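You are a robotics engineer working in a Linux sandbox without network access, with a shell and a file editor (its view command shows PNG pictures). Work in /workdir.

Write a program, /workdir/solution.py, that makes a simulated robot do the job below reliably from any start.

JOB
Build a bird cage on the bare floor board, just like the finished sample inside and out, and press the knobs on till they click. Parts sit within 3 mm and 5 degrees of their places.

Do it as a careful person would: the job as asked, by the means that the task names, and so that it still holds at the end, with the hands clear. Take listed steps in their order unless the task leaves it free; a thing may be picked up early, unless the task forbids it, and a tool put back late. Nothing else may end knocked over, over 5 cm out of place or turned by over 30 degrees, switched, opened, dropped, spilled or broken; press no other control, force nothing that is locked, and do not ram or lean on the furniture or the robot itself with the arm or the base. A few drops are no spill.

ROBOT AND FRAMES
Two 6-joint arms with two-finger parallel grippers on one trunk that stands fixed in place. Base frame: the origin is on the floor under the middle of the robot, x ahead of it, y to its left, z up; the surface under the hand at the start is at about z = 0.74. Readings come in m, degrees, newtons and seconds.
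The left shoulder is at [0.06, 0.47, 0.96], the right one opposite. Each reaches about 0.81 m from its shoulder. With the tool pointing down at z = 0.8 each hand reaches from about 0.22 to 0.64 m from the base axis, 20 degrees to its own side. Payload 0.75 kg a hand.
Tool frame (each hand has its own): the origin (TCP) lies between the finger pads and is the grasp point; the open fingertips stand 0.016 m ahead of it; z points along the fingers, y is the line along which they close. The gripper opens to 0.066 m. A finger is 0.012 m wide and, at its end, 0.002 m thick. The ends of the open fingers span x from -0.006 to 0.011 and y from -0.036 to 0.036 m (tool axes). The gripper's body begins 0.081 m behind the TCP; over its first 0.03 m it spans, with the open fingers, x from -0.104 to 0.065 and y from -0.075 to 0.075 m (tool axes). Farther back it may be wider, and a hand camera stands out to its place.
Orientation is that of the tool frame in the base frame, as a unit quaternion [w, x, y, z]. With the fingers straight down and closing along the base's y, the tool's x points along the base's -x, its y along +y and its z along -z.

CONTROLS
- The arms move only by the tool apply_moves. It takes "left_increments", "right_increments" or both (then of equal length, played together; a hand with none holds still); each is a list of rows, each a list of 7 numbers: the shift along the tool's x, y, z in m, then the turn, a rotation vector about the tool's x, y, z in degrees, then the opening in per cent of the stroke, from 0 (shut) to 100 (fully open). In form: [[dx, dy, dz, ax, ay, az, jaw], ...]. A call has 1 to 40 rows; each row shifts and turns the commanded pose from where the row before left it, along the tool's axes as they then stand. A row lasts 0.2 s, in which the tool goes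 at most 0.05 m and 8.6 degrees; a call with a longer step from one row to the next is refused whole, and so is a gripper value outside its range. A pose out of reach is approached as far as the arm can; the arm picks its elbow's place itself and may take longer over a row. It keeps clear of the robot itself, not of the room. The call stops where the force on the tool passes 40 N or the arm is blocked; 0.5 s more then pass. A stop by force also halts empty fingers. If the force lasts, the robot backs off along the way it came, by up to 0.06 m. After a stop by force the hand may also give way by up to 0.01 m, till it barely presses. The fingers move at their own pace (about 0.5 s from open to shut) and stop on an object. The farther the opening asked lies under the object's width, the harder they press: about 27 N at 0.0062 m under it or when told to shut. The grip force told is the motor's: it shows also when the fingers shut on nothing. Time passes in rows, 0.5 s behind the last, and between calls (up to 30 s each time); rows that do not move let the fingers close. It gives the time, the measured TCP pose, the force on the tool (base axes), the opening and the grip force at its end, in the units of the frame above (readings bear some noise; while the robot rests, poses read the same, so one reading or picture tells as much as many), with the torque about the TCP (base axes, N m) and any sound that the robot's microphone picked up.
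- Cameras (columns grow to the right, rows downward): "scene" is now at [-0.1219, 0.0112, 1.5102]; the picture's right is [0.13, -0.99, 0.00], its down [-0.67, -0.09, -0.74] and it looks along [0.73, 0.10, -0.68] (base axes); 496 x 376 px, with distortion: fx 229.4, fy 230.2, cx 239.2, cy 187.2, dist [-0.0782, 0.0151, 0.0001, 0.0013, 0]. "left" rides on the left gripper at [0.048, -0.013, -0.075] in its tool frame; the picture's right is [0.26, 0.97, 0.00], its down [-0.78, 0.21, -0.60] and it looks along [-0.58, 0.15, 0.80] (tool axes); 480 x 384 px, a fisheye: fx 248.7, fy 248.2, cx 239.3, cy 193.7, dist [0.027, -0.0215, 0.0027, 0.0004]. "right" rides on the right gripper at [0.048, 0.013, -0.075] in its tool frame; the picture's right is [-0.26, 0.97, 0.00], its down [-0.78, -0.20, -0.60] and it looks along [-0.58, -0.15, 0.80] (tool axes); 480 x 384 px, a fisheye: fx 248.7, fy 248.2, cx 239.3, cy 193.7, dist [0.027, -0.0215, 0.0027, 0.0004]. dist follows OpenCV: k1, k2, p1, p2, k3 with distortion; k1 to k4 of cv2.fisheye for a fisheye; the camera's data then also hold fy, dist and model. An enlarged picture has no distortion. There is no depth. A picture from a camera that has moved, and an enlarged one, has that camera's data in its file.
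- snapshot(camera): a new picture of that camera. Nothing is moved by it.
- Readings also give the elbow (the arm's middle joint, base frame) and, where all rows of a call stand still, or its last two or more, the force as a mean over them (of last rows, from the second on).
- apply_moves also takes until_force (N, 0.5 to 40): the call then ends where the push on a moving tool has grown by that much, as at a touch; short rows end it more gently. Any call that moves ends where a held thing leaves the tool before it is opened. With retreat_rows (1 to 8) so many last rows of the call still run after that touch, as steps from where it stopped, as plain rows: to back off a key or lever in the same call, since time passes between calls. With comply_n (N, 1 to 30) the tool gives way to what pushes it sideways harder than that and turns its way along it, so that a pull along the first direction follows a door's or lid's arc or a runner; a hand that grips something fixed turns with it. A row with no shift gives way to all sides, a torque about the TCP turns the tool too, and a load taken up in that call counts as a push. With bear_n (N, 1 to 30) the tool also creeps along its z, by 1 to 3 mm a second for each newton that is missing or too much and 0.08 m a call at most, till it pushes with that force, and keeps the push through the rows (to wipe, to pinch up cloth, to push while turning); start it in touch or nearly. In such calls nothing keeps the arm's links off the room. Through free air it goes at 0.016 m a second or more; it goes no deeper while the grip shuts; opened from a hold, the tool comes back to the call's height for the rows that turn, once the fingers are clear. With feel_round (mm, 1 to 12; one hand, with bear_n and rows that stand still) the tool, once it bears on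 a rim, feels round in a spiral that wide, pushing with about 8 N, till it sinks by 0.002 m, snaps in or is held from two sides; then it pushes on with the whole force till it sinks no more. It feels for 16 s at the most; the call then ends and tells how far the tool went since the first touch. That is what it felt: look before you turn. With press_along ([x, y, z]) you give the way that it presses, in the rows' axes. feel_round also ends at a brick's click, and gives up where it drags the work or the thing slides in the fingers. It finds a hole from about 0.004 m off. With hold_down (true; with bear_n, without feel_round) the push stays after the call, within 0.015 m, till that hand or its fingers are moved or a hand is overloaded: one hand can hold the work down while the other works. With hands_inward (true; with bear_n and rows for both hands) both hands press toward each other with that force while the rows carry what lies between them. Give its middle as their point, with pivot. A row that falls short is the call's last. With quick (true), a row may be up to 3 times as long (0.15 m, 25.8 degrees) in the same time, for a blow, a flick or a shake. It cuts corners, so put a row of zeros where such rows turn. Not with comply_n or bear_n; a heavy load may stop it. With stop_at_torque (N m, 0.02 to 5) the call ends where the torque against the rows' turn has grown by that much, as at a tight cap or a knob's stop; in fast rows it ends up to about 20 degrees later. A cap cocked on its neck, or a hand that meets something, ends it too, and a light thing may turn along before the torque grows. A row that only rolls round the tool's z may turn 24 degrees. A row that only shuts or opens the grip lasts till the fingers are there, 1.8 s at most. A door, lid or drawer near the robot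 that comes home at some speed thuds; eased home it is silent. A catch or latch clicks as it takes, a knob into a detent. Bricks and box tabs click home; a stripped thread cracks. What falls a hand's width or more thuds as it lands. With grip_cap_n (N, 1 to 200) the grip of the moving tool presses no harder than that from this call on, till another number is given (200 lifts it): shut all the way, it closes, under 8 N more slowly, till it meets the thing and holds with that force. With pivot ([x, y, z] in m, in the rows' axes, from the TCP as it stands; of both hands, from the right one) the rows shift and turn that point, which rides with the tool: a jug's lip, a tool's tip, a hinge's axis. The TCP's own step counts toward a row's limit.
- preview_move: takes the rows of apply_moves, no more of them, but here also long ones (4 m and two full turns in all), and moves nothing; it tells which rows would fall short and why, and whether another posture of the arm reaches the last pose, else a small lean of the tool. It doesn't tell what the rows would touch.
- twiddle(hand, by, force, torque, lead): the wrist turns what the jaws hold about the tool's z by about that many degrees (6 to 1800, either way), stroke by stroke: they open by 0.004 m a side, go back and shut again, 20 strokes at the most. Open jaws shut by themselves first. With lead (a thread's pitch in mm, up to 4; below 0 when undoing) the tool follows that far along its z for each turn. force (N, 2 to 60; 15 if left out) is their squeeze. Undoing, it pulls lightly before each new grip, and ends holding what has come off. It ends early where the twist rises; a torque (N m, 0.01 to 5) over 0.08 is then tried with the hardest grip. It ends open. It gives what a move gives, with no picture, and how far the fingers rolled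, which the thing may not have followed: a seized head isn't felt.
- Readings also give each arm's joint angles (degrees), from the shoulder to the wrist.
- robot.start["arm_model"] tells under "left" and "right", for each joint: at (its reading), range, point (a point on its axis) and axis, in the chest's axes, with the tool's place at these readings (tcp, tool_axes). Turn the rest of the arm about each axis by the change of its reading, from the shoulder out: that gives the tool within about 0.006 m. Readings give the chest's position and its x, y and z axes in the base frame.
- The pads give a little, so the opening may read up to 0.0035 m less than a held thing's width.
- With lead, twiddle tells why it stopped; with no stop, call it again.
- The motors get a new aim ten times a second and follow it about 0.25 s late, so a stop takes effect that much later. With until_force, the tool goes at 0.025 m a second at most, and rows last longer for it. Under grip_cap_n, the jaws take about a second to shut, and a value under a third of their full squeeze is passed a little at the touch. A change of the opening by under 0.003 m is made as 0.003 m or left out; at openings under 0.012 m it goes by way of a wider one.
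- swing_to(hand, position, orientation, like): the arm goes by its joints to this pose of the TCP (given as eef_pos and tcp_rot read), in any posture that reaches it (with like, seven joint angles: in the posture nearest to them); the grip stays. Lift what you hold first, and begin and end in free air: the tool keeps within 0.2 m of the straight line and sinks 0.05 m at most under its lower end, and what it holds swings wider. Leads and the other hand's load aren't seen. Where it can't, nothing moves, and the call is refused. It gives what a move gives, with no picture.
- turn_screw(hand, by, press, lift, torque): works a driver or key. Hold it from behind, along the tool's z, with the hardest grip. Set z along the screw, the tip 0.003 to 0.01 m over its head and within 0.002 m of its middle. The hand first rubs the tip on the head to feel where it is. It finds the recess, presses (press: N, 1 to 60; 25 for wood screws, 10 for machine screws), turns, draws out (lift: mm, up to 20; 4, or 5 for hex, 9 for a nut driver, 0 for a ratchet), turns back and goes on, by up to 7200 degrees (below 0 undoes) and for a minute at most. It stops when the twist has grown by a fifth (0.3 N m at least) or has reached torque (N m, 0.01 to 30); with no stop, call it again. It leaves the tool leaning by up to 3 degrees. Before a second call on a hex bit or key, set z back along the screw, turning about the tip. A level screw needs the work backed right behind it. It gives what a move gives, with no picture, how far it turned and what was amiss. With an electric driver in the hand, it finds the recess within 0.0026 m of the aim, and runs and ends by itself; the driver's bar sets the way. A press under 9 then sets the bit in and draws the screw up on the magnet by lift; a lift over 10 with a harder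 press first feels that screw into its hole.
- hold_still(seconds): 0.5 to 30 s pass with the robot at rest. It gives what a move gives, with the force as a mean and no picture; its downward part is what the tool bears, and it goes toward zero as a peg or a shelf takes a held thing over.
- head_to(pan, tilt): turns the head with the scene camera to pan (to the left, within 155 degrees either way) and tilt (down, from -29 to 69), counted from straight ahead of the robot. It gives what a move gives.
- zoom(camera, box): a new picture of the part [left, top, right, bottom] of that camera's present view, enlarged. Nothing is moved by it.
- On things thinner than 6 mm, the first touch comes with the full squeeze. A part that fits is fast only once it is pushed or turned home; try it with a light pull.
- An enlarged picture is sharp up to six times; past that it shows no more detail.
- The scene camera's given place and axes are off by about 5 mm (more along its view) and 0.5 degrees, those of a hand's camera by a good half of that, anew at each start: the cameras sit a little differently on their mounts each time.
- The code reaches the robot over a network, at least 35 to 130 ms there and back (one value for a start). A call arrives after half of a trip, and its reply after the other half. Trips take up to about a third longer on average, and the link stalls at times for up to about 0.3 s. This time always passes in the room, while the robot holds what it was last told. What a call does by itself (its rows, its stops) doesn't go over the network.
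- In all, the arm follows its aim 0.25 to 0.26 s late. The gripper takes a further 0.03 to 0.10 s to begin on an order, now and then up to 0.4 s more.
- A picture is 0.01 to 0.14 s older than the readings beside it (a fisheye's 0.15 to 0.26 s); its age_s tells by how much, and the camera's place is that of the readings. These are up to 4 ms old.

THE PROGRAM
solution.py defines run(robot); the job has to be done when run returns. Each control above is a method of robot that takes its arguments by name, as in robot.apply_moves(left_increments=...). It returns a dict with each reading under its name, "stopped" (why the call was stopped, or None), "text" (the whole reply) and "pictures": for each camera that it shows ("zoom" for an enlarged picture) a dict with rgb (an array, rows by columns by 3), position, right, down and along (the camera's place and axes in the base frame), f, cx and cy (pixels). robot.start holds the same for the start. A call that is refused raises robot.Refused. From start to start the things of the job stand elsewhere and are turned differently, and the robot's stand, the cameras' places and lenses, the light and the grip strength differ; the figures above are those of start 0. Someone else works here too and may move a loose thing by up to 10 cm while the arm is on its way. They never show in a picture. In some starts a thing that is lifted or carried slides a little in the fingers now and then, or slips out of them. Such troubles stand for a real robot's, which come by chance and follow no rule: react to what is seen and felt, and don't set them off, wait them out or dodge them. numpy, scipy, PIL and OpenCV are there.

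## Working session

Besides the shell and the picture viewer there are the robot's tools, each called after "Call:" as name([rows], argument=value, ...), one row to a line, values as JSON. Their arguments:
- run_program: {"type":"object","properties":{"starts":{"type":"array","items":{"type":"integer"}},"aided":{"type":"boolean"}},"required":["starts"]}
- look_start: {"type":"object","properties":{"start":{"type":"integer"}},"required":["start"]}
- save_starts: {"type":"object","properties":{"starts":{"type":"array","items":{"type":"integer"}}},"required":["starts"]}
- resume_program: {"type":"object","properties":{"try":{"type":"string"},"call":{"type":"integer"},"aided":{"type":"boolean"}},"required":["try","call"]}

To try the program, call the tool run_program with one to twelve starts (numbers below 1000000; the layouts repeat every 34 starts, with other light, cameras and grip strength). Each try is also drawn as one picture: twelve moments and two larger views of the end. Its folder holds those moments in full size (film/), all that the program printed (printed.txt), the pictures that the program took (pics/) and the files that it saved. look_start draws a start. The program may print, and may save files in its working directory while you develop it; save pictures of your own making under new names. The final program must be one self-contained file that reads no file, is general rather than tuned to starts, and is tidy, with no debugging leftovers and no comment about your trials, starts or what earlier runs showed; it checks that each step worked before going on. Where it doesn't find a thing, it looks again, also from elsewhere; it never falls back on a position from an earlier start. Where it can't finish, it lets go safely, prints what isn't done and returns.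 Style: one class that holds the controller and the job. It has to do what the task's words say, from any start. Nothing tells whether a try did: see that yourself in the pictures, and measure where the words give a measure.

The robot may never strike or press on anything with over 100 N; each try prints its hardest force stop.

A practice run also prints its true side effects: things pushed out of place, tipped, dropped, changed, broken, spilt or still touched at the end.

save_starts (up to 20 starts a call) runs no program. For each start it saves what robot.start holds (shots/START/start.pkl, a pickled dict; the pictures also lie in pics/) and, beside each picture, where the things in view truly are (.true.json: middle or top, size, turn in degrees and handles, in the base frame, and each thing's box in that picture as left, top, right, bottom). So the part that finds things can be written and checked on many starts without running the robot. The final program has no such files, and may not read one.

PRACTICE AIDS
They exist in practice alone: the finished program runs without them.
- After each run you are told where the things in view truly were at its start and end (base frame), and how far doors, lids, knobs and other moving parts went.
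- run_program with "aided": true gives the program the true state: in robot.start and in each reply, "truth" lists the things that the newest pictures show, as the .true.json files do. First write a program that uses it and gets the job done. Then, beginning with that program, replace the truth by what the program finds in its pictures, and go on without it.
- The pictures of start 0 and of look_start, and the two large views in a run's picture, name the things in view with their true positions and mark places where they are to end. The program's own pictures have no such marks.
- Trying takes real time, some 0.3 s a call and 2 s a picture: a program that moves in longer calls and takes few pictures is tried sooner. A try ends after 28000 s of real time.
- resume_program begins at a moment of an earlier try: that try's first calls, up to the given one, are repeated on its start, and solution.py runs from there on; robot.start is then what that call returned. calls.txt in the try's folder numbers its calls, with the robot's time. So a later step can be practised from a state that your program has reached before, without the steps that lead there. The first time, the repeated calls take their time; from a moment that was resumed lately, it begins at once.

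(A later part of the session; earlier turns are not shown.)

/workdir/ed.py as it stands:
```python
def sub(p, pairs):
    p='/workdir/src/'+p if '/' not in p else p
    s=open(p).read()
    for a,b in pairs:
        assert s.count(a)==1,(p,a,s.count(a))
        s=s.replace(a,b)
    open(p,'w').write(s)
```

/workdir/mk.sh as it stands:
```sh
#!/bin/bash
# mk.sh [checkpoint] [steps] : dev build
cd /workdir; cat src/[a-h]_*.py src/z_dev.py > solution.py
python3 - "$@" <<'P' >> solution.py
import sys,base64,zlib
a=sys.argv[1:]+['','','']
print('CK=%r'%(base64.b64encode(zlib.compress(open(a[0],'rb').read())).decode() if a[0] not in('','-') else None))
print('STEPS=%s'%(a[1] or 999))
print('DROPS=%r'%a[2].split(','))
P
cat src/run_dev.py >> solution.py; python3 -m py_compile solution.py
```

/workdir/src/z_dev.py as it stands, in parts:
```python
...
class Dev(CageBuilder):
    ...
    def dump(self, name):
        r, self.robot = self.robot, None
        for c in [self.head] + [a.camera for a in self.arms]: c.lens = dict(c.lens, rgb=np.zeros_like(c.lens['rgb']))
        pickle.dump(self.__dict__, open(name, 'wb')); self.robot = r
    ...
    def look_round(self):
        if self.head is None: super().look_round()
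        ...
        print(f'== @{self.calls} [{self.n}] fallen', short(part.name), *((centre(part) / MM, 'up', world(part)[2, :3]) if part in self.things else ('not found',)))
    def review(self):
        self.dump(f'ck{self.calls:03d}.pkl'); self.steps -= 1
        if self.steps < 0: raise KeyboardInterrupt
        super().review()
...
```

Call:
run_program(starts=[186,187,188,189,190,191,192,193,194,195])

```text
start 186: the program crashed; ended at 0 s after 0 calls; force stops 0; side effects: none; picture: runs/052_start186/film.png
truly, at the start (base frame, m): cage floor board middle [0.496, 0.026, 0.75], turned 55.0 degrees; cage post middle [0.336, -0.28, 0.84], turned -89.0 degrees; cage post middle [0.337, -0.33, 0.84], turned -89.0 degrees; cage post middle [0.338, -0.38, 0.84], turned -89.0 degrees; cage post middle [0.339, -0.43, 0.84], turned -89.0 degrees; short cage wall middle [0.445, 0.341, 0.822], turned -98.0 degrees; short cage wall middle [0.514, 0.332, 0.822], turned -98.0 degrees; cage door wall middle [0.583, 0.322, 0.822], turned -98.0 degrees; long cage wall middle [0.653, 0.312, 0.822], turned -98.0 degrees; bird perch middle [0.336, -0.23, 0.788], turned -89.0 degrees; seed cup middle [0.424, -0.25, 0.756], turned 101.0 degrees; cage roof middle [0.598, -0.333, 0.76], turned -62.0 degrees; corner knob middle [0.349, 0.215, 0.75], turned 114.0 degrees; corner knob middle [0.288, 0.144, 0.75], turned 88.0 degrees; corner knob middle [0.302, -0.141, 0.75], turned 64.0 degrees; corner knob middle [0.285, 0.075, 0.75], turned -127.0 degrees
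truly, at the end (base frame, m): cage floor board middle [0.496, 0.026, 0.75], turned 55.0 degrees; cage post middle [0.336, -0.28, 0.84], turned -89.0 degrees; cage post middle [0.337, -0.33, 0.84], turned -89.0 degrees; cage post middle [0.338, -0.38, 0.84], turned -89.0 degrees; cage post middle [0.339, -0.43, 0.84], turned -89.0 degrees; short cage wall middle [0.445, 0.341, 0.822], turned -98.0 degrees; short cage wall middle [0.514, 0.332, 0.822], turned -98.0 degrees; cage door wall middle [0.583, 0.322, 0.822], turned -98.0 degrees; long cage wall middle [0.653, 0.312, 0.822], turned -98.0 degrees; bird perch middle [0.336, -0.23, 0.788], turned -89.0 degrees; seed cup middle [0.424, -0.25, 0.756], turned 101.0 degrees; cage roof middle [0.598, -0.333, 0.76], turned -62.0 degrees; corner knob middle [0.349, 0.215, 0.75], turned 114.0 degrees; corner knob middle [0.288, 0.144, 0.75], turned 88.0 degrees; corner knob middle [0.302, -0.141, 0.75], turned 64.0 degrees; corner knob middle [0.285, 0.075, 0.75], turned -127.0 degrees
DROPS ['4^', '1']
Traceback (most recent call last):
  File "solution.py", line 2460, in attempt
    step(*arguments)
    ~~~~^^^^^^^^^^^^
  File "solution.py", line 2564, in traced
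    try: step(*a)
         ~~~~^^^^
  File "solution.py", line 2593, in review
    self.dump(f'ck{self.calls:03d}.pkl'); self.steps -= 1
    ~~~~~~~~~^^^^^^^^^^^^^^^^^^^^^^^^^^^
  File "solution.py", line 2557, in dump
    for c in [self.head] + [a.camera for a in self.arms]: c.lens = dict(c.lens, rgb=np.zeros_like(c.lens['rgb']))
                                                                        ^^^^^^
AttributeError: 'NoneType' object has no attribute 'lens'

During handling of the above exception, another exception occurred:

Traceback (most recent call last):
  File "solution.py", line 2633, in run
    try: d.build()
         ~~~~~~~^^
  File "solution.py", line 2489, in build
    if not (self.attempt(self.review) and (self.finished() or self.attempt(self.next_step))):
            ~~~~~~~~~~~~^^^^^^^^^^^^^
  File "solution.py", line 2566, in attempt
    return super().attempt(traced, *a)
           ~~~~~~~~~~~~~~~^^^^^^^^^^^^
  File "solution.py", line 2461, in attempt
    except (RuntimeError, ValueError, IndexError, self.robot.Refused) as trouble:
                                                  ^^^^^^^^^^^^^^^^^^
AttributeError: 'NoneType' object has no attribute 'Refused'
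END 0 clicked 0 fails 0 cpu 1
Traceback (most recent call last):
  File "solution.py", line 2639, in run
    d.dump('end.pkl'); print(' \n' * 900)
    ~~~~~~^^^^^^^^^^^
  File "solution.py", line 2557, in dump
    for c in [self.head] + [a.camera for a in self.arms]: c.lens = dict(c.lens, rgb=np.zeros_like(c.lens['rgb']))
                                                                        ^^^^^^
AttributeError: 'NoneType' object has no attribute 'lens'

start 187: the program crashed; ended at 0 s after 0 calls; force stops 0; side effects: none; picture: runs/052_start187/film.png
truly, at the start (base frame, m): cage floor board middle [0.537, 0.082, 0.75], turned 176.0 degrees; cage post middle [0.4, -0.205, 0.84], turned -90.0 degrees; cage post middle [0.4, -0.255, 0.84], turned -90.0 degrees; cage post middle [0.4, -0.305, 0.84], turned -90.0 degrees; cage post middle [0.4, -0.355, 0.84], turned -90.0 degrees; short cage wall middle [0.428, 0.45, 0.822], turned -120.0 degrees; short cage wall middle [0.488, 0.415, 0.822], turned -120.0 degrees; cage door wall middle [0.549, 0.381, 0.822], turned -120.0 degrees; long cage wall middle [0.61, 0.346, 0.822], turned -120.0 degrees; bird perch middle [0.4, -0.155, 0.788], turned -90.0 degrees; seed cup middle [0.355, 0.019, 0.756], turned -82.0 degrees; cage roof middle [0.662, -0.323, 0.76], turned 85.0 degrees; corner knob middle [0.336, 0.363, 0.75], turned -28.0 degrees; corner knob middle [0.377, -0.069, 0.75], turned -154.0 degrees; corner knob middle [0.574, -0.055, 0.75], turned 87.0 degrees; corner knob middle [0.329, -0.269, 0.75], turned -65.0 degrees
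truly, at the end (base frame, m): cage floor board middle [0.537, 0.082, 0.75], turned 176.0 degrees; cage post middle [0.4, -0.205, 0.84], turned -90.0 degrees; cage post middle [0.4, -0.255, 0.84], turned -90.0 degrees; cage post middle [0.4, -0.305, 0.84], turned -90.0 degrees; cage post middle [0.4, -0.355, 0.84], turned -90.0 degrees; short cage wall middle [0.428, 0.45, 0.822], turned -120.0 degrees; short cage wall middle [0.488, 0.415, 0.822], turned -120.0 degrees; cage door wall middle [0.549, 0.381, 0.822], turned -120.0 degrees; long cage wall middle [0.61, 0.346, 0.822], turned -120.0 degrees; bird perch middle [0.4, -0.155, 0.788], turned -90.0 degrees; seed cup middle [0.355, 0.019, 0.756], turned -82.0 degrees; cage roof middle [0.662, -0.323, 0.76], turned 85.0 degrees; corner knob middle [0.336, 0.363, 0.75], turned -28.0 degrees; corner knob middle [0.377, -0.069, 0.75], turned -154.0 degrees; corner knob middle [0.574, -0.055, 0.75], turned 87.0 degrees; corner knob middle [0.329, -0.269, 0.75], turned -65.0 degrees
DROPS ['2', '4']
Traceback (most recent call last):
  File "solution.py", line 2460, in attempt
    step(*arguments)
    ~~~~^^^^^^^^^^^^
  File "solution.py", line 2564, in traced
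    try: step(*a)
         ~~~~^^^^
  File "solution.py", line 2593, in review
    self.dump(f'ck{self.calls:03d}.pkl'); self.steps -= 1
    ~~~~~~~~~^^^^^^^^^^^^^^^^^^^^^^^^^^^
  File "solution.py", line 2557, in dump
    for c in [self.head] + [a.camera for a in self.arms]: c.lens = dict(c.lens, rgb=np.zeros_like(c.lens['rgb']))
                                                                        ^^^^^^
AttributeError: 'NoneType' object has no attribute 'lens'

During handling of the above exception, another exception occurred:

Traceback (most recent call last):
  File "solution.py", line 2633, in run
    try: d.build()
         ~~~~~~~^^
  File "solution.py", line 2489, in build
    if not (self.attempt(self.review) and (self.finished() or self.attempt(self.next_step))):
            ~~~~~~~~~~~~^^^^^^^^^^^^^
  File "solution.py", line 2566, in attempt
    return super().attempt(traced, *a)
           ~~~~~~~~~~~~~~~^^^^^^^^^^^^
  File "solution.py", line 2461, in attempt
    except (RuntimeError, ValueError, IndexError, self.robot.Refused) as trouble:
                                                  ^^^^^^^^^^^^^^^^^^
AttributeError: 'NoneType' object has no attribute 'Refused'
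END 0 clicked 0 fails 0 cpu 1
Traceback (most recent call last):
  File "solution.py", line 2639, in run
    d.dump('end.pkl'); print(' \n' * 900)
    ~~~~~~^^^^^^^^^^^
  File "solution.py", line 2557, in dump
    for c in [self.head] + [a.camera for a in self.arms]: c.lens = dict(c.lens, rgb=np.zeros_like(c.lens['rgb']))
                                                                        ^^^^^^
AttributeError: 'NoneType' object has no attribute 'lens'

start 188: the program crashed; ended at 0 s after 0 calls; force stops 0; side effects: none; picture: runs/052_start188/film.png
truly, at the start (base frame, m): cage floor board middle [0.546, 0.041, 0.75], turned -138.0 degrees; cage post middle [0.398, -0.239, 0.84], turned -94.0 degrees; cage post middle [0.395, -0.289, 0.84], turned -94.0 degrees; cage post middle [0.392, -0.339, 0.84], turned -94.0 degrees; cage post middle [0.389, -0.389, 0.84], turned -94.0 degrees; short cage wall middle [0.361, 0.378, 0.822], turned -94.0 degrees; short cage wall middle [0.431, 0.373, 0.822], turned -94.0 degrees; cage door wall middle [0.501, 0.368, 0.822], turned -94.0 degrees; long cage wall middle [0.571, 0.364, 0.822], turned -94.0 degrees; bird perch middle [0.401, -0.189, 0.788], turned -94.0 degrees; seed cup middle [0.318, -0.277, 0.756], turned -75.0 degrees; cage roof middle [0.631, -0.315, 0.76], turned -179.0 degrees; corner knob middle [0.491, 0.234, 0.75], turned -178.0 degrees; corner knob middle [0.357, -0.008, 0.75], turned 135.0 degrees; corner knob middle [0.337, 0.188, 0.75], turned 80.0 degrees; corner knob middle [0.432, 0.258, 0.75], turned 87.0 degrees
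truly, at the end (base frame, m): cage floor board middle [0.546, 0.041, 0.75], turned -138.0 degrees; cage post middle [0.398, -0.239, 0.84], turned -94.0 degrees; cage post middle [0.395, -0.289, 0.84], turned -94.0 degrees; cage post middle [0.392, -0.339, 0.84], turned -94.0 degrees; cage post middle [0.389, -0.389, 0.84], turned -94.0 degrees; short cage wall middle [0.361, 0.378, 0.822], turned -94.0 degrees; short cage wall middle [0.431, 0.373, 0.822], turned -94.0 degrees; cage door wall middle [0.501, 0.368, 0.822], turned -94.0 degrees; long cage wall middle [0.571, 0.364, 0.822], turned -94.0 degrees; bird perch middle [0.401, -0.189, 0.788], turned -94.0 degrees; seed cup middle [0.318, -0.277, 0.756], turned -75.0 degrees; cage roof middle [0.631, -0.315, 0.76], turned -179.0 degrees; corner knob middle [0.491, 0.234, 0.75], turned -178.0 degrees; corner knob middle [0.357, -0.008, 0.75], turned 135.0 degrees; corner knob middle [0.337, 0.188, 0.75], turned 80.0 degrees; corner knob middle [0.432, 0.258, 0.75], turned 87.0 degrees
DROPS ['4', '1^']
Traceback (most recent call last):
  File "solution.py", line 2460, in attempt
    step(*arguments)
    ~~~~^^^^^^^^^^^^
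  File "solution.py", line 2564, in traced
    try: step(*a)
         ~~~~^^^^
  File "solution.py", line 2593, in review
    self.dump(f'ck{self.calls:03d}.pkl'); self.steps -= 1
    ~~~~~~~~~^^^^^^^^^^^^^^^^^^^^^^^^^^^
  File "solution.py", line 2557, in dump
    for c in [self.head] + [a.camera for a in self.arms]: c.lens = dict(c.lens, rgb=np.zeros_like(c.lens['rgb']))
                                                                        ^^^^^^
AttributeError: 'NoneType' object has no attribute 'lens'

During handling of the above exception, another exception occurred:

Traceback (most recent call last):
  File "solution.py", line 2633, in run
    try: d.build()
         ~~~~~~~^^
  File "solution.py", line 2489, in build
    if not (self.attempt(self.review) and (self.finished() or self.attempt(self.next_step))):
            ~~~~~~~~~~~~^^^^^^^^^^^^^
  File "solution.py", line 2566, in attempt
    return super().attempt(traced, *a)
           ~~~~~~~~~~~~~~~^^^^^^^^^^^^
  File "solution.py", line 2461, in attempt
    except (RuntimeError, ValueError, IndexError, self.robot.Refused) as trouble:
                                                  ^^^^^^^^^^^^^^^^^^
AttributeError: 'NoneType' object has no attribute 'Refused'
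END 0 clicked 0 fails 0 cpu 1
Traceback (most recent call last):
  File "solution.py", line 2639, in run
    d.dump('end.pkl'); print(' \n' * 900)
    ~~~~~~^^^^^^^^^^^
  File "solution.py", line 2557, in dump
    for c in [self.head] + [a.camera for a in self.arms]: c.lens = dict(c.lens, rgb=np.zeros_like(c.lens['rgb']))
                                                                        ^^^^^^
AttributeError: 'NoneType' object has no attribute 'lens'

start 189: the program crashed; ended at 0 s after 0 calls; force stops 0; side effects: none; picture: runs/052_start189/film.png
truly, at the start (base frame, m): cage floor board middle [0.498, -0.045, 0.75], turned 177.0 degrees; cage post middle [0.316, -0.247, 0.84], turned -80.0 degrees; cage post middle [0.324, -0.296, 0.84], turned -80.0 degrees; cage post middle [0.333, -0.346, 0.84], turned -80.0 degrees; cage post middle [0.341, -0.395, 0.84], turned -80.0 degrees; short cage wall middle [0.356, 0.262, 0.822], turned -83.0 degrees; short cage wall middle [0.425, 0.271, 0.822], turned -83.0 degrees; cage door wall middle [0.495, 0.281, 0.822], turned -83.0 degrees; long cage wall middle [0.564, 0.29, 0.822], turned -83.0 degrees; bird perch middle [0.307, -0.198, 0.788], turned -80.0 degrees; seed cup middle [0.314, -0.055, 0.756], turned 138.0 degrees; cage roof middle [0.586, -0.395, 0.76], turned -11.0 degrees; corner knob middle [0.381, 0.101, 0.75], turned -159.0 degrees; corner knob middle [0.491, -0.201, 0.75], turned -127.0 degrees; corner knob middle [0.32, 0.125, 0.75], turned 80.0 degrees; corner knob middle [0.328, 0.063, 0.75], turned -73.0 degrees
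truly, at the end (base frame, m): cage floor board middle [0.498, -0.045, 0.75], turned 177.0 degrees; cage post middle [0.316, -0.247, 0.84], turned -80.0 degrees; cage post middle [0.324, -0.296, 0.84], turned -80.0 degrees; cage post middle [0.333, -0.346, 0.84], turned -80.0 degrees; cage post middle [0.341, -0.395, 0.84], turned -80.0 degrees; short cage wall middle [0.356, 0.262, 0.822], turned -83.0 degrees; short cage wall middle [0.425, 0.271, 0.822], turned -83.0 degrees; cage door wall middle [0.495, 0.281, 0.822], turned -83.0 degrees; long cage wall middle [0.564, 0.29, 0.822], turned -83.0 degrees; bird perch middle [0.307, -0.198, 0.788], turned -80.0 degrees; seed cup middle [0.314, -0.055, 0.756], turned 138.0 degrees; cage roof middle [0.586, -0.395, 0.76], turned -11.0 degrees; corner knob middle [0.381, 0.101, 0.75], turned -159.0 degrees; corner knob middle [0.491, -0.201, 0.75], turned -127.0 degrees; corner knob middle [0.32, 0.125, 0.75], turned 80.0 degrees; corner knob middle [0.328, 0.063, 0.75], turned -73.0 degrees
DROPS ['1', '3']
Traceback (most recent call last):
  File "solution.py", line 2460, in attempt
    step(*arguments)
    ~~~~^^^^^^^^^^^^
  File "solution.py", line 2564, in traced
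    try: step(*a)
         ~~~~^^^^
  File "solution.py", line 2593, in review
    self.dump(f'ck{self.calls:03d}.pkl'); self.steps -= 1
    ~~~~~~~~~^^^^^^^^^^^^^^^^^^^^^^^^^^^
  File "solution.py", line 2557, in dump
    for c in [self.head] + [a.camera for a in self.arms]: c.lens = dict(c.lens, rgb=np.zeros_like(c.lens['rgb']))
                                                                        ^^^^^^
AttributeError: 'NoneType' object has no attribute 'lens'

During handling of the above exception, another exception occurred:

Traceback (most recent call last):
  File "solution.py", line 2633, in run
    try: d.build()
         ~~~~~~~^^
  File "solution.py", line 2489, in build
    if not (self.attempt(self.review) and (self.finished() or self.attempt(self.next_step))):
            ~~~~~~~~~~~~^^^^^^^^^^^^^
  File "solution.py", line 2566, in attempt
    return super().attempt(traced, *a)
           ~~~~~~~~~~~~~~~^^^^^^^^^^^^
  File "solution.py", line 2461, in attempt
    except (RuntimeError, ValueError, IndexError, self.robot.Refused) as trouble:
                                                  ^^^^^^^^^^^^^^^^^^
AttributeError: 'NoneType' object has no attribute 'Refused'
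END 0 clicked 0 fails 0 cpu 1
Traceback (most recent call last):
  File "solution.py", line 2639, in run
    d.dump('end.pkl'); print(' \n' * 900)
    ~~~~~~^^^^^^^^^^^
  File "solution.py", line 2557, in dump
    for c in [self.head] + [a.camera for a in self.arms]: c.lens = dict(c.lens, rgb=np.zeros_like(c.lens['rgb']))
                                                                        ^^^^^^
AttributeError: 'NoneType' object has no attribute 'lens'

start 190: the program crashed; ended at 0 s after 0 calls; force stops 0; side effects: none; picture: runs/052_start190/film.png
truly, at the start (base frame, m): cage floor board middle [0.485, -0.044, 0.75], turned -3.0 degrees; cage post middle [0.39, -0.247, 0.84], turned -97.0 degrees; cage post middle [0.384, -0.297, 0.84], turned -97.0 degrees; cage post middle [0.378, -0.347, 0.84], turned -97.0 degrees; cage post middle [0.372, -0.396, 0.84], turned -97.0 degrees; short cage wall middle [0.449, 0.355, 0.822], turned -102.0 degrees; short cage wall middle [0.518, 0.34, 0.822], turned -102.0 degrees; cage door wall middle [0.586, 0.325, 0.822], turned -102.0 degrees; long cage wall middle [0.654, 0.31, 0.822], turned -102.0 degrees; bird perch middle [0.396, -0.198, 0.788], turned -97.0 degrees; seed cup middle [0.445, 0.151, 0.756], turned 100.0 degrees; cage roof middle [0.576, -0.423, 0.76], turned 3.0 degrees; corner knob middle [0.373, 0.347, 0.75], turned 104.0 degrees; corner knob middle [0.516, 0.109, 0.75], turned 168.0 degrees; corner knob middle [0.517, 0.194, 0.75], turned -8.0 degrees; corner knob middle [0.323, -0.015, 0.75], turned -164.0 degrees
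truly, at the end (base frame, m): cage floor board middle [0.485, -0.044, 0.75], turned -3.0 degrees; cage post middle [0.39, -0.247, 0.84], turned -97.0 degrees; cage post middle [0.384, -0.297, 0.84], turned -97.0 degrees; cage post middle [0.378, -0.347, 0.84], turned -97.0 degrees; cage post middle [0.372, -0.396, 0.84], turned -97.0 degrees; short cage wall middle [0.449, 0.355, 0.822], turned -102.0 degrees; short cage wall middle [0.518, 0.34, 0.822], turned -102.0 degrees; cage door wall middle [0.586, 0.325, 0.822], turned -102.0 degrees; long cage wall middle [0.654, 0.31, 0.822], turned -102.0 degrees; bird perch middle [0.396, -0.198, 0.788], turned -97.0 degrees; seed cup middle [0.445, 0.151, 0.756], turned 100.0 degrees; cage roof middle [0.576, -0.423, 0.76], turned 3.0 degrees; corner knob middle [0.373, 0.347, 0.75], turned 104.0 degrees; corner knob middle [0.516, 0.109, 0.75], turned 168.0 degrees; corner knob middle [0.517, 0.194, 0.75], turned -8.0 degrees; corner knob middle [0.323, -0.015, 0.75], turned -164.0 degrees
DROPS ['4', '2']
Traceback (most recent call last):
  File "solution.py", line 2460, in attempt
    step(*arguments)
    ~~~~^^^^^^^^^^^^
  File "solution.py", line 2564, in traced
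    try: step(*a)
         ~~~~^^^^
  File "solution.py", line 2593, in review
    self.dump(f'ck{self.calls:03d}.pkl'); self.steps -= 1
    ~~~~~~~~~^^^^^^^^^^^^^^^^^^^^^^^^^^^
  File "solution.py", line 2557, in dump
    for c in [self.head] + [a.camera for a in self.arms]: c.lens = dict(c.lens, rgb=np.zeros_like(c.lens['rgb']))
                                                                        ^^^^^^
AttributeError: 'NoneType' object has no attribute 'lens'

During handling of the above exception, another exception occurred:

Traceback (most recent call last):
  File "solution.py", line 2633, in run
    try: d.build()
         ~~~~~~~^^
  File "solution.py", line 2489, in build
    if not (self.attempt(self.review) and (self.finished() or self.attempt(self.next_step))):
            ~~~~~~~~~~~~^^^^^^^^^^^^^
  File "solution.py", line 2566, in attempt
    return super().attempt(traced, *a)
           ~~~~~~~~~~~~~~~^^^^^^^^^^^^
  File "solution.py", line 2461, in attempt
    except (RuntimeError, ValueError, IndexError, self.robot.Refused) as trouble:
                                                  ^^^^^^^^^^^^^^^^^^
AttributeError: 'NoneType' object has no attribute 'Refused'
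END 0 clicked 0 fails 0 cpu 1
Traceback (most recent call last):
  File "solution.py", line 2639, in run
    d.dump('end.pkl'); print(' \n' * 900)
    ~~~~~~^^^^^^^^^^^
  File "solution.py", line 2557, in dump
    for c in [self.head] + [a.camera for a in self.arms]: c.lens = dict(c.lens, rgb=np.zeros_like(c.lens['rgb']))
                                                                        ^^^^^^
AttributeError: 'NoneType' object has no attribute 'lens'

start 191: the program crashed; ended at 0 s after 0 calls; force stops 0; side effects: none; picture: runs/052_start191/film.png
truly, at the start (base frame, m): cage floor board middle [0.495, 0.043, 0.75], turned 162.0 degrees; cage post middle [0.329, -0.293, 0.84], turned -74.0 degrees; cage post middle [0.343, -0.341, 0.84], turned -74.0 degrees; cage post middle [0.356, -0.389, 0.84], turned -74.0 degrees; cage post middle [0.37, -0.437, 0.84], turned -74.0 degrees; short cage wall middle [0.378, 0.328, 0.822], turned -90.0 degrees; short cage wall middle [0.448, 0.328, 0.822], turned -90.0 degrees; cage door wall middle [0.518, 0.328, 0.822], turned -90.0 degrees; long cage wall middle [0.588, 0.328, 0.822], turned -90.0 degrees; bird perch middle [0.315, -0.245, 0.788], turned -74.0 degrees; seed cup middle [0.442, -0.145, 0.756], turned -105.0 degrees; cage roof middle [0.58, -0.386, 0.76], turned -129.0 degrees; corner knob middle [0.301, 0.005, 0.75], turned 134.0 degrees; corner knob middle [0.291, 0.104, 0.75], turned -175.0 degrees; corner knob middle [0.288, -0.044, 0.75], turned 30.0 degrees; corner knob middle [0.52, -0.136, 0.75], turned 107.0 degrees
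truly, at the end (base frame, m): cage floor board middle [0.495, 0.043, 0.75], turned 162.0 degrees; cage post middle [0.329, -0.293, 0.84], turned -74.0 degrees; cage post middle [0.343, -0.341, 0.84], turned -74.0 degrees; cage post middle [0.356, -0.389, 0.84], turned -74.0 degrees; cage post middle [0.37, -0.437, 0.84], turned -74.0 degrees; short cage wall middle [0.378, 0.328, 0.822], turned -90.0 degrees; short cage wall middle [0.448, 0.328, 0.822], turned -90.0 degrees; cage door wall middle [0.518, 0.328, 0.822], turned -90.0 degrees; long cage wall middle [0.588, 0.328, 0.822], turned -90.0 degrees; bird perch middle [0.315, -0.245, 0.788], turned -74.0 degrees; seed cup middle [0.442, -0.145, 0.756], turned -105.0 degrees; cage roof middle [0.58, -0.386, 0.76], turned -129.0 degrees; corner knob middle [0.301, 0.005, 0.75], turned 134.0 degrees; corner knob middle [0.291, 0.104, 0.75], turned -175.0 degrees; corner knob middle [0.288, -0.044, 0.75], turned 30.0 degrees; corner knob middle [0.52, -0.136, 0.75], turned 107.0 degrees
DROPS ['4^', '2']
Traceback (most recent call last):
  File "solution.py", line 2460, in attempt
    step(*arguments)
    ~~~~^^^^^^^^^^^^
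  File "solution.py", line 2564, in traced
    try: step(*a)
         ~~~~^^^^
  File "solution.py", line 2593, in review
    self.dump(f'ck{self.calls:03d}.pkl'); self.steps -= 1
    ~~~~~~~~~^^^^^^^^^^^^^^^^^^^^^^^^^^^
  File "solution.py", line 2557, in dump
    for c in [self.head] + [a.camera for a in self.arms]: c.lens = dict(c.lens, rgb=np.zeros_like(c.lens['rgb']))
                                                                        ^^^^^^
AttributeError: 'NoneType' object has no attribute 'lens'

During handling of the above exception, another exception occurred:

Traceback (most recent call last):
  File "solution.py", line 2633, in run
    try: d.build()
         ~~~~~~~^^
  File "solution.py", line 2489, in build
    if not (self.attempt(self.review) and (self.finished() or self.attempt(self.next_step))):
            ~~~~~~~~~~~~^^^^^^^^^^^^^
  File "solution.py", line 2566, in attempt
    return super().attempt(traced, *a)
           ~~~~~~~~~~~~~~~^^^^^^^^^^^^
  File "solution.py", line 2461, in attempt
    except (RuntimeError, ValueError, IndexError, self.robot.Refused) as trouble:
                                                  ^^^^^^^^^^^^^^^^^^
AttributeError: 'NoneType' object has no attribute 'Refused'
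END 0 clicked 0 fails 0 cpu 1
Traceback (most recent call last):
  File "solution.py", line 2639, in run
    d.dump('end.pkl'); print(' \n' * 900)
    ~~~~~~^^^^^^^^^^^
  File "solution.py", line 2557, in dump
    for c in [self.head] + [a.camera for a in self.arms]: c.lens = dict(c.lens, rgb=np.zeros_like(c.lens['rgb']))
                                                                        ^^^^^^
AttributeError: 'NoneType' object has no attribute 'lens'

start 192: the program crashed; ended at 0 s after 0 calls; force stops 0; side effects: none; picture: runs/052_start192/film.png
truly, at the start (base frame, m): cage floor board middle [0.576, 0.051, 0.75], turned -175.0 degrees; cage post middle [0.435, -0.207, 0.84], turned -95.0 degrees; cage post middle [0.431, -0.257, 0.84], turned -95.0 degrees; cage post middle [0.426, -0.307, 0.84], turned -95.0 degrees; cage post middle [0.422, -0.357, 0.84], turned -95.0 degrees; short cage wall middle [0.431, 0.355, 0.822], turned -96.0 degrees; short cage wall middle [0.501, 0.347, 0.822], turned -96.0 degrees; cage door wall middle [0.57, 0.34, 0.822], turned -96.0 degrees; long cage wall middle [0.64, 0.332, 0.822], turned -96.0 degrees; bird perch middle [0.439, -0.158, 0.788], turned -95.0 degrees; seed cup middle [0.378, -0.033, 0.756], turned -117.0 degrees; cage roof middle [0.655, -0.171, 0.76], turned 2.0 degrees; corner knob middle [0.471, 0.21, 0.75], turned 47.0 degrees; corner knob middle [0.38, 0.146, 0.75], turned 31.0 degrees; corner knob middle [0.591, 0.186, 0.75], turned -151.0 degrees; corner knob middle [0.355, -0.191, 0.75], turned 85.0 degrees
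truly, at the end (base frame, m): cage floor board middle [0.576, 0.051, 0.75], turned -175.0 degrees; cage post middle [0.435, -0.207, 0.84], turned -95.0 degrees; cage post middle [0.431, -0.257, 0.84], turned -95.0 degrees; cage post middle [0.426, -0.307, 0.84], turned -95.0 degrees; cage post middle [0.422, -0.357, 0.84], turned -95.0 degrees; short cage wall middle [0.431, 0.355, 0.822], turned -96.0 degrees; short cage wall middle [0.501, 0.347, 0.822], turned -96.0 degrees; cage door wall middle [0.57, 0.34, 0.822], turned -96.0 degrees; long cage wall middle [0.64, 0.332, 0.822], turned -96.0 degrees; bird perch middle [0.439, -0.158, 0.788], turned -95.0 degrees; seed cup middle [0.378, -0.033, 0.756], turned -117.0 degrees; cage roof middle [0.655, -0.171, 0.76], turned 2.0 degrees; corner knob middle [0.471, 0.21, 0.75], turned 47.0 degrees; corner knob middle [0.38, 0.146, 0.75], turned 31.0 degrees; corner knob middle [0.591, 0.186, 0.75], turned -151.0 degrees; corner knob middle [0.355, -0.191, 0.75], turned 85.0 degrees
DROPS ['3', '4']
Traceback (most recent call last):
  File "solution.py", line 2460, in attempt
    step(*arguments)
    ~~~~^^^^^^^^^^^^
  File "solution.py", line 2564, in traced
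    try: step(*a)
         ~~~~^^^^
  File "solution.py", line 2593, in review
    self.dump(f'ck{self.calls:03d}.pkl'); self.steps -= 1
    ~~~~~~~~~^^^^^^^^^^^^^^^^^^^^^^^^^^^
  File "solution.py", line 2557, in dump
    for c in [self.head] + [a.camera for a in self.arms]: c.lens = dict(c.lens, rgb=np.zeros_like(c.lens['rgb']))
                                                                        ^^^^^^
AttributeError: 'NoneType' object has no attribute 'lens'

During handling of the above exception, another exception occurred:

Traceback (most recent call last):
  File "solution.py", line 2633, in run
    try: d.build()
         ~~~~~~~^^
  File "solution.py", line 2489, in build
    if not (self.attempt(self.review) and (self.finished() or self.attempt(self.next_step))):
            ~~~~~~~~~~~~^^^^^^^^^^^^^
  File "solution.py", line 2566, in attempt
    return super().attempt(traced, *a)
           ~~~~~~~~~~~~~~~^^^^^^^^^^^^
  File "solution.py", line 2461, in attempt
    except (RuntimeError, ValueError, IndexError, self.robot.Refused) as trouble:
                                                  ^^^^^^^^^^^^^^^^^^
AttributeError: 'NoneType' object has no attribute 'Refused'
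END 0 clicked 0 fails 0 cpu 1
Traceback (most recent call last):
  File "solution.py", line 2639, in run
    d.dump('end.pkl'); print(' \n' * 900)
    ~~~~~~^^^^^^^^^^^
  File "solution.py", line 2557, in dump
    for c in [self.head] + [a.camera for a in self.arms]: c.lens = dict(c.lens, rgb=np.zeros_like(c.lens['rgb']))
                                                                        ^^^^^^
AttributeError: 'NoneType' object has no attribute 'lens'

start 193: the program crashed; ended at 0 s after 0 calls; force stops 0; side effects: none; picture: runs/052_start193/film.png
truly, at the start (base frame, m): cage floor board middle [0.555, 0.064, 0.75], turned 87.0 degrees; cage post middle [0.383, -0.224, 0.84], turned -83.0 degrees; cage post middle [0.389, -0.274, 0.84], turned -83.0 degrees; cage post middle [0.396, -0.323, 0.84], turned -83.0 degrees; cage post middle [0.402, -0.373, 0.84], turned -83.0 degrees; short cage wall middle [0.423, 0.388, 0.822], turned -86.0 degrees; short cage wall middle [0.492, 0.393, 0.822], turned -86.0 degrees; cage door wall middle [0.562, 0.398, 0.822], turned -86.0 degrees; long cage wall middle [0.632, 0.404, 0.822], turned -86.0 degrees; bird perch middle [0.376, -0.175, 0.788], turned -83.0 degrees; seed cup middle [0.409, 0.028, 0.756], turned 42.0 degrees; cage roof middle [0.605, -0.247, 0.76], turned -25.0 degrees; corner knob middle [0.381, 0.213, 0.75], turned -174.0 degrees; corner knob middle [0.384, 0.147, 0.75], turned -134.0 degrees; corner knob middle [0.32, 0.184, 0.75], turned 89.0 degrees; corner knob middle [0.361, 0.091, 0.75], turned 87.0 degrees
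truly, at the end (base frame, m): cage floor board middle [0.555, 0.064, 0.75], turned 87.0 degrees; cage post middle [0.383, -0.224, 0.84], turned -83.0 degrees; cage post middle [0.389, -0.274, 0.84], turned -83.0 degrees; cage post middle [0.396, -0.323, 0.84], turned -83.0 degrees; cage post middle [0.402, -0.373, 0.84], turned -83.0 degrees; short cage wall middle [0.423, 0.388, 0.822], turned -86.0 degrees; short cage wall middle [0.492, 0.393, 0.822], turned -86.0 degrees; cage door wall middle [0.562, 0.398, 0.822], turned -86.0 degrees; long cage wall middle [0.632, 0.404, 0.822], turned -86.0 degrees; bird perch middle [0.376, -0.175, 0.788], turned -83.0 degrees; seed cup middle [0.409, 0.028, 0.756], turned 42.0 degrees; cage roof middle [0.605, -0.247, 0.76], turned -25.0 degrees; corner knob middle [0.381, 0.213, 0.75], turned -174.0 degrees; corner knob middle [0.384, 0.147, 0.75], turned -134.0 degrees; corner knob middle [0.32, 0.184, 0.75], turned 89.0 degrees; corner knob middle [0.361, 0.091, 0.75], turned 87.0 degrees
DROPS ['3', '1']
Traceback (most recent call last):
  File "solution.py", line 2460, in attempt
    step(*arguments)
    ~~~~^^^^^^^^^^^^
  File "solution.py", line 2564, in traced
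    try: step(*a)
         ~~~~^^^^
  File "solution.py", line 2593, in review
    self.dump(f'ck{self.calls:03d}.pkl'); self.steps -= 1
    ~~~~~~~~~^^^^^^^^^^^^^^^^^^^^^^^^^^^
  File "solution.py", line 2557, in dump
    for c in [self.head] + [a.camera for a in self.arms]: c.lens = dict(c.lens, rgb=np.zeros_like(c.lens['rgb']))
                                                                        ^^^^^^
AttributeError: 'NoneType' object has no attribute 'lens'

During handling of the above exception, another exception occurred:

Traceback (most recent call last):
  File "solution.py", line 2633, in run
    try: d.build()
         ~~~~~~~^^
  File "solution.py", line 2489, in build
    if not (self.attempt(self.review) and (self.finished() or self.attempt(self.next_step))):
            ~~~~~~~~~~~~^^^^^^^^^^^^^
  File "solution.py", line 2566, in attempt
    return super().attempt(traced, *a)
           ~~~~~~~~~~~~~~~^^^^^^^^^^^^
  File "solution.py", line 2461, in attempt
    except (RuntimeError, ValueError, IndexError, self.robot.Refused) as trouble:
                                                  ^^^^^^^^^^^^^^^^^^
AttributeError: 'NoneType' object has no attribute 'Refused'
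END 0 clicked 0 fails 0 cpu 1
Traceback (most recent call last):
  File "solution.py", line 2639, in run
    d.dump('end.pkl'); print(' \n' * 900)
    ~~~~~~^^^^^^^^^^^
  File "solution.py", line 2557, in dump
    for c in [self.head] + [a.camera for a in self.arms]: c.lens = dict(c.lens, rgb=np.zeros_like(c.lens['rgb']))
                                                                        ^^^^^^
AttributeError: 'NoneType' object has no attribute 'lens'

start 194: the program crashed; ended at 0 s after 0 calls; force stops 0; side effects: none; picture: runs/052_start194/film.png
truly, at the start (base frame, m): cage floor board middle [0.501, -0.005, 0.75], turned 179.0 degrees; cage post middle [0.345, -0.202, 0.84], turned -90.0 degrees; cage post middle [0.345, -0.252, 0.84], turned -90.0 degrees; cage post middle [0.345, -0.302, 0.84], turned -90.0 degrees; cage post middle [0.345, -0.352, 0.84], turned -90.0 degrees; short cage wall middle [0.417, 0.343, 0.822], turned -77.0 degrees; short cage wall middle [0.485, 0.359, 0.822], turned -77.0 degrees; cage door wall middle [0.554, 0.375, 0.822], turned -77.0 degrees; long cage wall middle [0.622, 0.39, 0.822], turned -77.0 degrees; bird perch middle [0.345, -0.152, 0.788], turned -90.0 degrees; seed cup middle [0.329, 0.053, 0.756], turned -162.0 degrees; cage roof middle [0.594, -0.416, 0.76], turned -78.0 degrees; corner knob middle [0.46, 0.15, 0.75], turned 121.0 degrees; corner knob middle [0.582, 0.204, 0.75], turned -133.0 degrees; corner knob middle [0.348, 0.188, 0.75], turned 119.0 degrees; corner knob middle [0.519, -0.15, 0.75], turned 61.0 degrees
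truly, at the end (base frame, m): cage floor board middle [0.501, -0.005, 0.75], turned 179.0 degrees; cage post middle [0.345, -0.202, 0.84], turned -90.0 degrees; cage post middle [0.345, -0.252, 0.84], turned -90.0 degrees; cage post middle [0.345, -0.302, 0.84], turned -90.0 degrees; cage post middle [0.345, -0.352, 0.84], turned -90.0 degrees; short cage wall middle [0.417, 0.343, 0.822], turned -77.0 degrees; short cage wall middle [0.485, 0.359, 0.822], turned -77.0 degrees; cage door wall middle [0.554, 0.375, 0.822], turned -77.0 degrees; long cage wall middle [0.622, 0.39, 0.822], turned -77.0 degrees; bird perch middle [0.345, -0.152, 0.788], turned -90.0 degrees; seed cup middle [0.329, 0.053, 0.756], turned -162.0 degrees; cage roof middle [0.594, -0.416, 0.76], turned -78.0 degrees; corner knob middle [0.46, 0.15, 0.75], turned 121.0 degrees; corner knob middle [0.582, 0.204, 0.75], turned -133.0 degrees; corner knob middle [0.348, 0.188, 0.75], turned 119.0 degrees; corner knob middle [0.519, -0.15, 0.75], turned 61.0 degrees
DROPS ['3^', '2^']
Traceback (most recent call last):
  File "solution.py", line 2460, in attempt
    step(*arguments)
    ~~~~^^^^^^^^^^^^
  File "solution.py", line 2564, in traced
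    try: step(*a)
         ~~~~^^^^
  File "solution.py", line 2593, in review
    self.dump(f'ck{self.calls:03d}.pkl'); self.steps -= 1
    ~~~~~~~~~^^^^^^^^^^^^^^^^^^^^^^^^^^^
  File "solution.py", line 2557, in dump
    for c in [self.head] + [a.camera for a in self.arms]: c.lens = dict(c.lens, rgb=np.zeros_like(c.lens['rgb']))
                                                                        ^^^^^^
AttributeError: 'NoneType' object has no attribute 'lens'

During handling of the above exception, another exception occurred:

Traceback (most recent call last):
  File "solution.py", line 2633, in run
    try: d.build()
         ~~~~~~~^^
  File "solution.py", line 2489, in build
    if not (self.attempt(self.review) and (self.finished() or self.attempt(self.next_step))):
            ~~~~~~~~~~~~^^^^^^^^^^^^^
  File "solution.py", line 2566, in attempt
    return super().attempt(traced, *a)
           ~~~~~~~~~~~~~~~^^^^^^^^^^^^
  File "solution.py", line 2461, in attempt
    except (RuntimeError, ValueError, IndexError, self.robot.Refused) as trouble:
                                                  ^^^^^^^^^^^^^^^^^^
AttributeError: 'NoneType' object has no attribute 'Refused'
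END 0 clicked 0 fails 0 cpu 1
Traceback (most recent call last):
  File "solution.py", line 2639, in run
    d.dump('end.pkl'); print(' \n' * 900)
    ~~~~~~^^^^^^^^^^^
  File "solution.py", line 2557, in dump
    for c in [self.head] + [a.camera for a in self.arms]: c.lens = dict(c.lens, rgb=np.zeros_like(c.lens['rgb']))
                                                                        ^^^^^^
AttributeError: 'NoneType' object has no attribute 'lens'

start 195: the program crashed; ended at 0 s after 0 calls; force stops 0; side effects: none; picture: runs/052_start195/film.png
truly, at the start (base frame, m): cage floor board middle [0.63, 0.111, 0.75], turned -94.0 degrees; cage post middle [0.47, -0.112, 0.84], turned -90.0 degrees; cage post middle [0.469, -0.162, 0.84], turned -90.0 degrees; cage post middle [0.469, -0.212, 0.84], turned -90.0 degrees; cage post middle [0.469, -0.262, 0.84], turned -90.0 degrees; short cage wall middle [0.486, 0.366, 0.822], turned -63.0 degrees; short cage wall middle [0.548, 0.398, 0.822], turned -63.0 degrees; cage door wall middle [0.61, 0.43, 0.822], turned -63.0 degrees; long cage wall middle [0.672, 0.462, 0.822], turned -63.0 degrees; bird perch middle [0.47, -0.062, 0.788], turned -90.0 degrees; seed cup middle [0.419, 0.042, 0.756], turned 80.0 degrees; cage roof middle [0.685, -0.259, 0.76], turned 95.0 degrees; corner knob middle [0.46, 0.181, 0.75], turned -170.0 degrees; corner knob middle [0.478, 0.126, 0.75], turned 159.0 degrees; corner knob middle [0.366, 0.298, 0.75], turned -26.0 degrees; corner knob middle [0.385, -0.165, 0.75], turned 24.0 degrees
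truly, at the end (base frame, m): cage floor board middle [0.63, 0.111, 0.75], turned -94.0 degrees; cage post middle [0.47, -0.112, 0.84], turned -90.0 degrees; cage post middle [0.469, -0.162, 0.84], turned -90.0 degrees; cage post middle [0.469, -0.212, 0.84], turned -90.0 degrees; cage post middle [0.469, -0.262, 0.84], turned -90.0 degrees; short cage wall middle [0.486, 0.366, 0.822], turned -63.0 degrees; short cage wall middle [0.548, 0.398, 0.822], turned -63.0 degrees; cage door wall middle [0.61, 0.43, 0.822], turned -63.0 degrees; long cage wall middle [0.672, 0.462, 0.822], turned -63.0 degrees; bird perch middle [0.47, -0.062, 0.788], turned -90.0 degrees; seed cup middle [0.419, 0.042, 0.756], turned 80.0 degrees; cage roof middle [0.685, -0.259, 0.76], turned 95.0 degrees; corner knob middle [0.46, 0.181, 0.75], turned -170.0 degrees; corner knob middle [0.478, 0.126, 0.75], turned 159.0 degrees; corner knob middle [0.366, 0.298, 0.75], turned -26.0 degrees; corner knob middle [0.385, -0.165, 0.75], turned 24.0 degrees
DROPS ['1', '2']
Traceback (most recent call last):
  File "solution.py", line 2460, in attempt
    step(*arguments)
    ~~~~^^^^^^^^^^^^
  File "solution.py", line 2564, in traced
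    try: step(*a)
         ~~~~^^^^
  File "solution.py", line 2593, in review
    self.dump(f'ck{self.calls:03d}.pkl'); self.steps -= 1
    ~~~~~~~~~^^^^^^^^^^^^^^^^^^^^^^^^^^^
  File "solution.py", line 2557, in dump
    for c in [self.head] + [a.camera for a in self.arms]: c.lens = dict(c.lens, rgb=np.zeros_like(c.lens['rgb']))
                                                                        ^^^^^^
AttributeError: 'NoneType' object has no attribute 'lens'

During handling of the above exception, another exception occurred:

Traceback (most recent call last):
  File "solution.py", line 2633, in run
    try: d.build()
         ~~~~~~~^^
  File "solution.py", line 2489, in build
    if not (self.attempt(self.review) and (self.finished() or self.attempt(self.next_step))):
            ~~~~~~~~~~~~^^^^^^^^^^^^^
  File "solution.py", line 2566, in attempt
    return super().attempt(traced, *a)
           ~~~~~~~~~~~~~~~^^^^^^^^^^^^
  File "solution.py", line 2461, in attempt
    except (RuntimeError, ValueError, IndexError, self.robot.Refused) as trouble:
                                                  ^^^^^^^^^^^^^^^^^^
AttributeError: 'NoneType' object has no attribute 'Refused'
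END 0 clicked 0 fails 0 cpu 1
Traceback (most recent call last):
  File "solution.py", line 2639, in run
    d.dump('end.pkl'); print(' \n' * 900)
    ~~~~~~^^^^^^^^^^^
  File "solution.py", line 2557, in dump
    for c in [self.head] + [a.camera for a in self.arms]: c.lens = dict(c.lens, rgb=np.zeros_like(c.lens['rgb']))
                                                                        ^^^^^^
AttributeError: 'NoneType' object has no attribute 'lens'
```

```bash
cd /workdir && python3 - <<'E'
from ed import sub
sub('z_dev.py',[("""    def review(self):
        self.dump(""","""    def review(self):
        self.look_round(); self.dump(""")])
E
./mk.sh - 1 walls
```

```text
(no output)
```

Call:
run_program(starts=[186])

```text
start 186: the program ran to its end; ended at 55 s after 29 calls; force stops 0; side effects: none; picture: runs/053_start186/film.png
truly, at the start (base frame, m): cage floor board middle [0.496, 0.026, 0.75], turned 55.0 degrees; cage post middle [0.336, -0.28, 0.84], turned -89.0 degrees; cage post middle [0.337, -0.33, 0.84], turned -89.0 degrees; cage post middle [0.338, -0.38, 0.84], turned -89.0 degrees; cage post middle [0.339, -0.43, 0.84], turned -89.0 degrees; short cage wall middle [0.445, 0.341, 0.822], turned -98.0 degrees; short cage wall middle [0.514, 0.332, 0.822], turned -98.0 degrees; cage door wall middle [0.583, 0.322, 0.822], turned -98.0 degrees; long cage wall middle [0.653, 0.312, 0.822], turned -98.0 degrees; bird perch middle [0.336, -0.23, 0.788], turned -89.0 degrees; seed cup middle [0.424, -0.25, 0.756], turned 101.0 degrees; cage roof middle [0.598, -0.333, 0.76], turned -62.0 degrees; corner knob middle [0.349, 0.215, 0.75], turned 114.0 degrees; corner knob middle [0.288, 0.144, 0.75], turned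 88.0 degrees; corner knob middle [0.302, -0.141, 0.75], turned 64.0 degrees; corner knob middle [0.285, 0.075, 0.75], turned -127.0 degrees
truly, at the end (base frame, m): cage floor board middle [0.496, 0.026, 0.75], turned 55.0 degrees; cage post middle [0.336, -0.28, 0.84], turned -89.0 degrees; cage post middle [0.337, -0.33, 0.84], turned -89.0 degrees; cage post middle [0.338, -0.38, 0.84], turned -89.0 degrees; cage post middle [0.339, -0.43, 0.84], turned -89.0 degrees; short cage wall middle [0.445, 0.341, 0.822], turned -98.0 degrees; short cage wall middle [0.514, 0.332, 0.822], turned -98.0 degrees; cage door wall middle [0.583, 0.322, 0.822], turned -98.0 degrees; long cage wall middle [0.653, 0.312, 0.822], turned -98.0 degrees; bird perch middle [0.336, -0.23, 0.788], turned -89.0 degrees; seed cup middle [0.424, -0.25, 0.756], turned 101.0 degrees; cage roof middle [0.598, -0.333, 0.76], turned -62.0 degrees; corner knob middle [0.349, 0.215, 0.75], turned 114.0 degrees; corner knob middle [0.288, 0.144, 0.75], turned 88.0 degrees; corner knob middle [0.302, -0.141, 0.75], turned 64.0 degrees; corner knob middle [0.285, 0.075, 0.75], turned -127.0 degrees
156 0.7s
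  [22@18] match scene ok knob 4:0.92/34 all 0.77 strain 0.2 moved [-0.51  0.17  0.  ] [-0.   0.   1.1] 0.0s
  [23@20] match left ok board:0.74/281 S:0.81/181 perch 1/S:0.54/43 all 0.65 strain 3.3 moved [ 1.46 -1.23  0.  ] [ 0.    0.   -0.26] 0.4s
  [24@22] match left ok board:0.74/278 S:0.86/135 perch 1/S:0.59/34 all 0.73 strain 3.3 moved [-0.53 -0.13 -0.  ] [-0.  -0.   0.3] 0.3s
  [25@25] match left ok board:0.88/286 S:0.70/159 perch 1/S:0.57/34 all 0.71 strain 2.9 moved [ 0.4  -0.21  0.  ] [-0.   -0.   -0.15] 0.3s
  [26@28] match left ok board:0.85/348 S:0.72/61 perch 1/S:0.00/0 all 0.77 strain 2.3 moved [-0.01  0.02  0.  ] [ 0.    0.   -0.01] 0.3s
END 0 clicked 0 fails 0 cpu 13
```

```bash
cd /workdir && ./mk.sh - 999 walls
```

```text
(no output)
```

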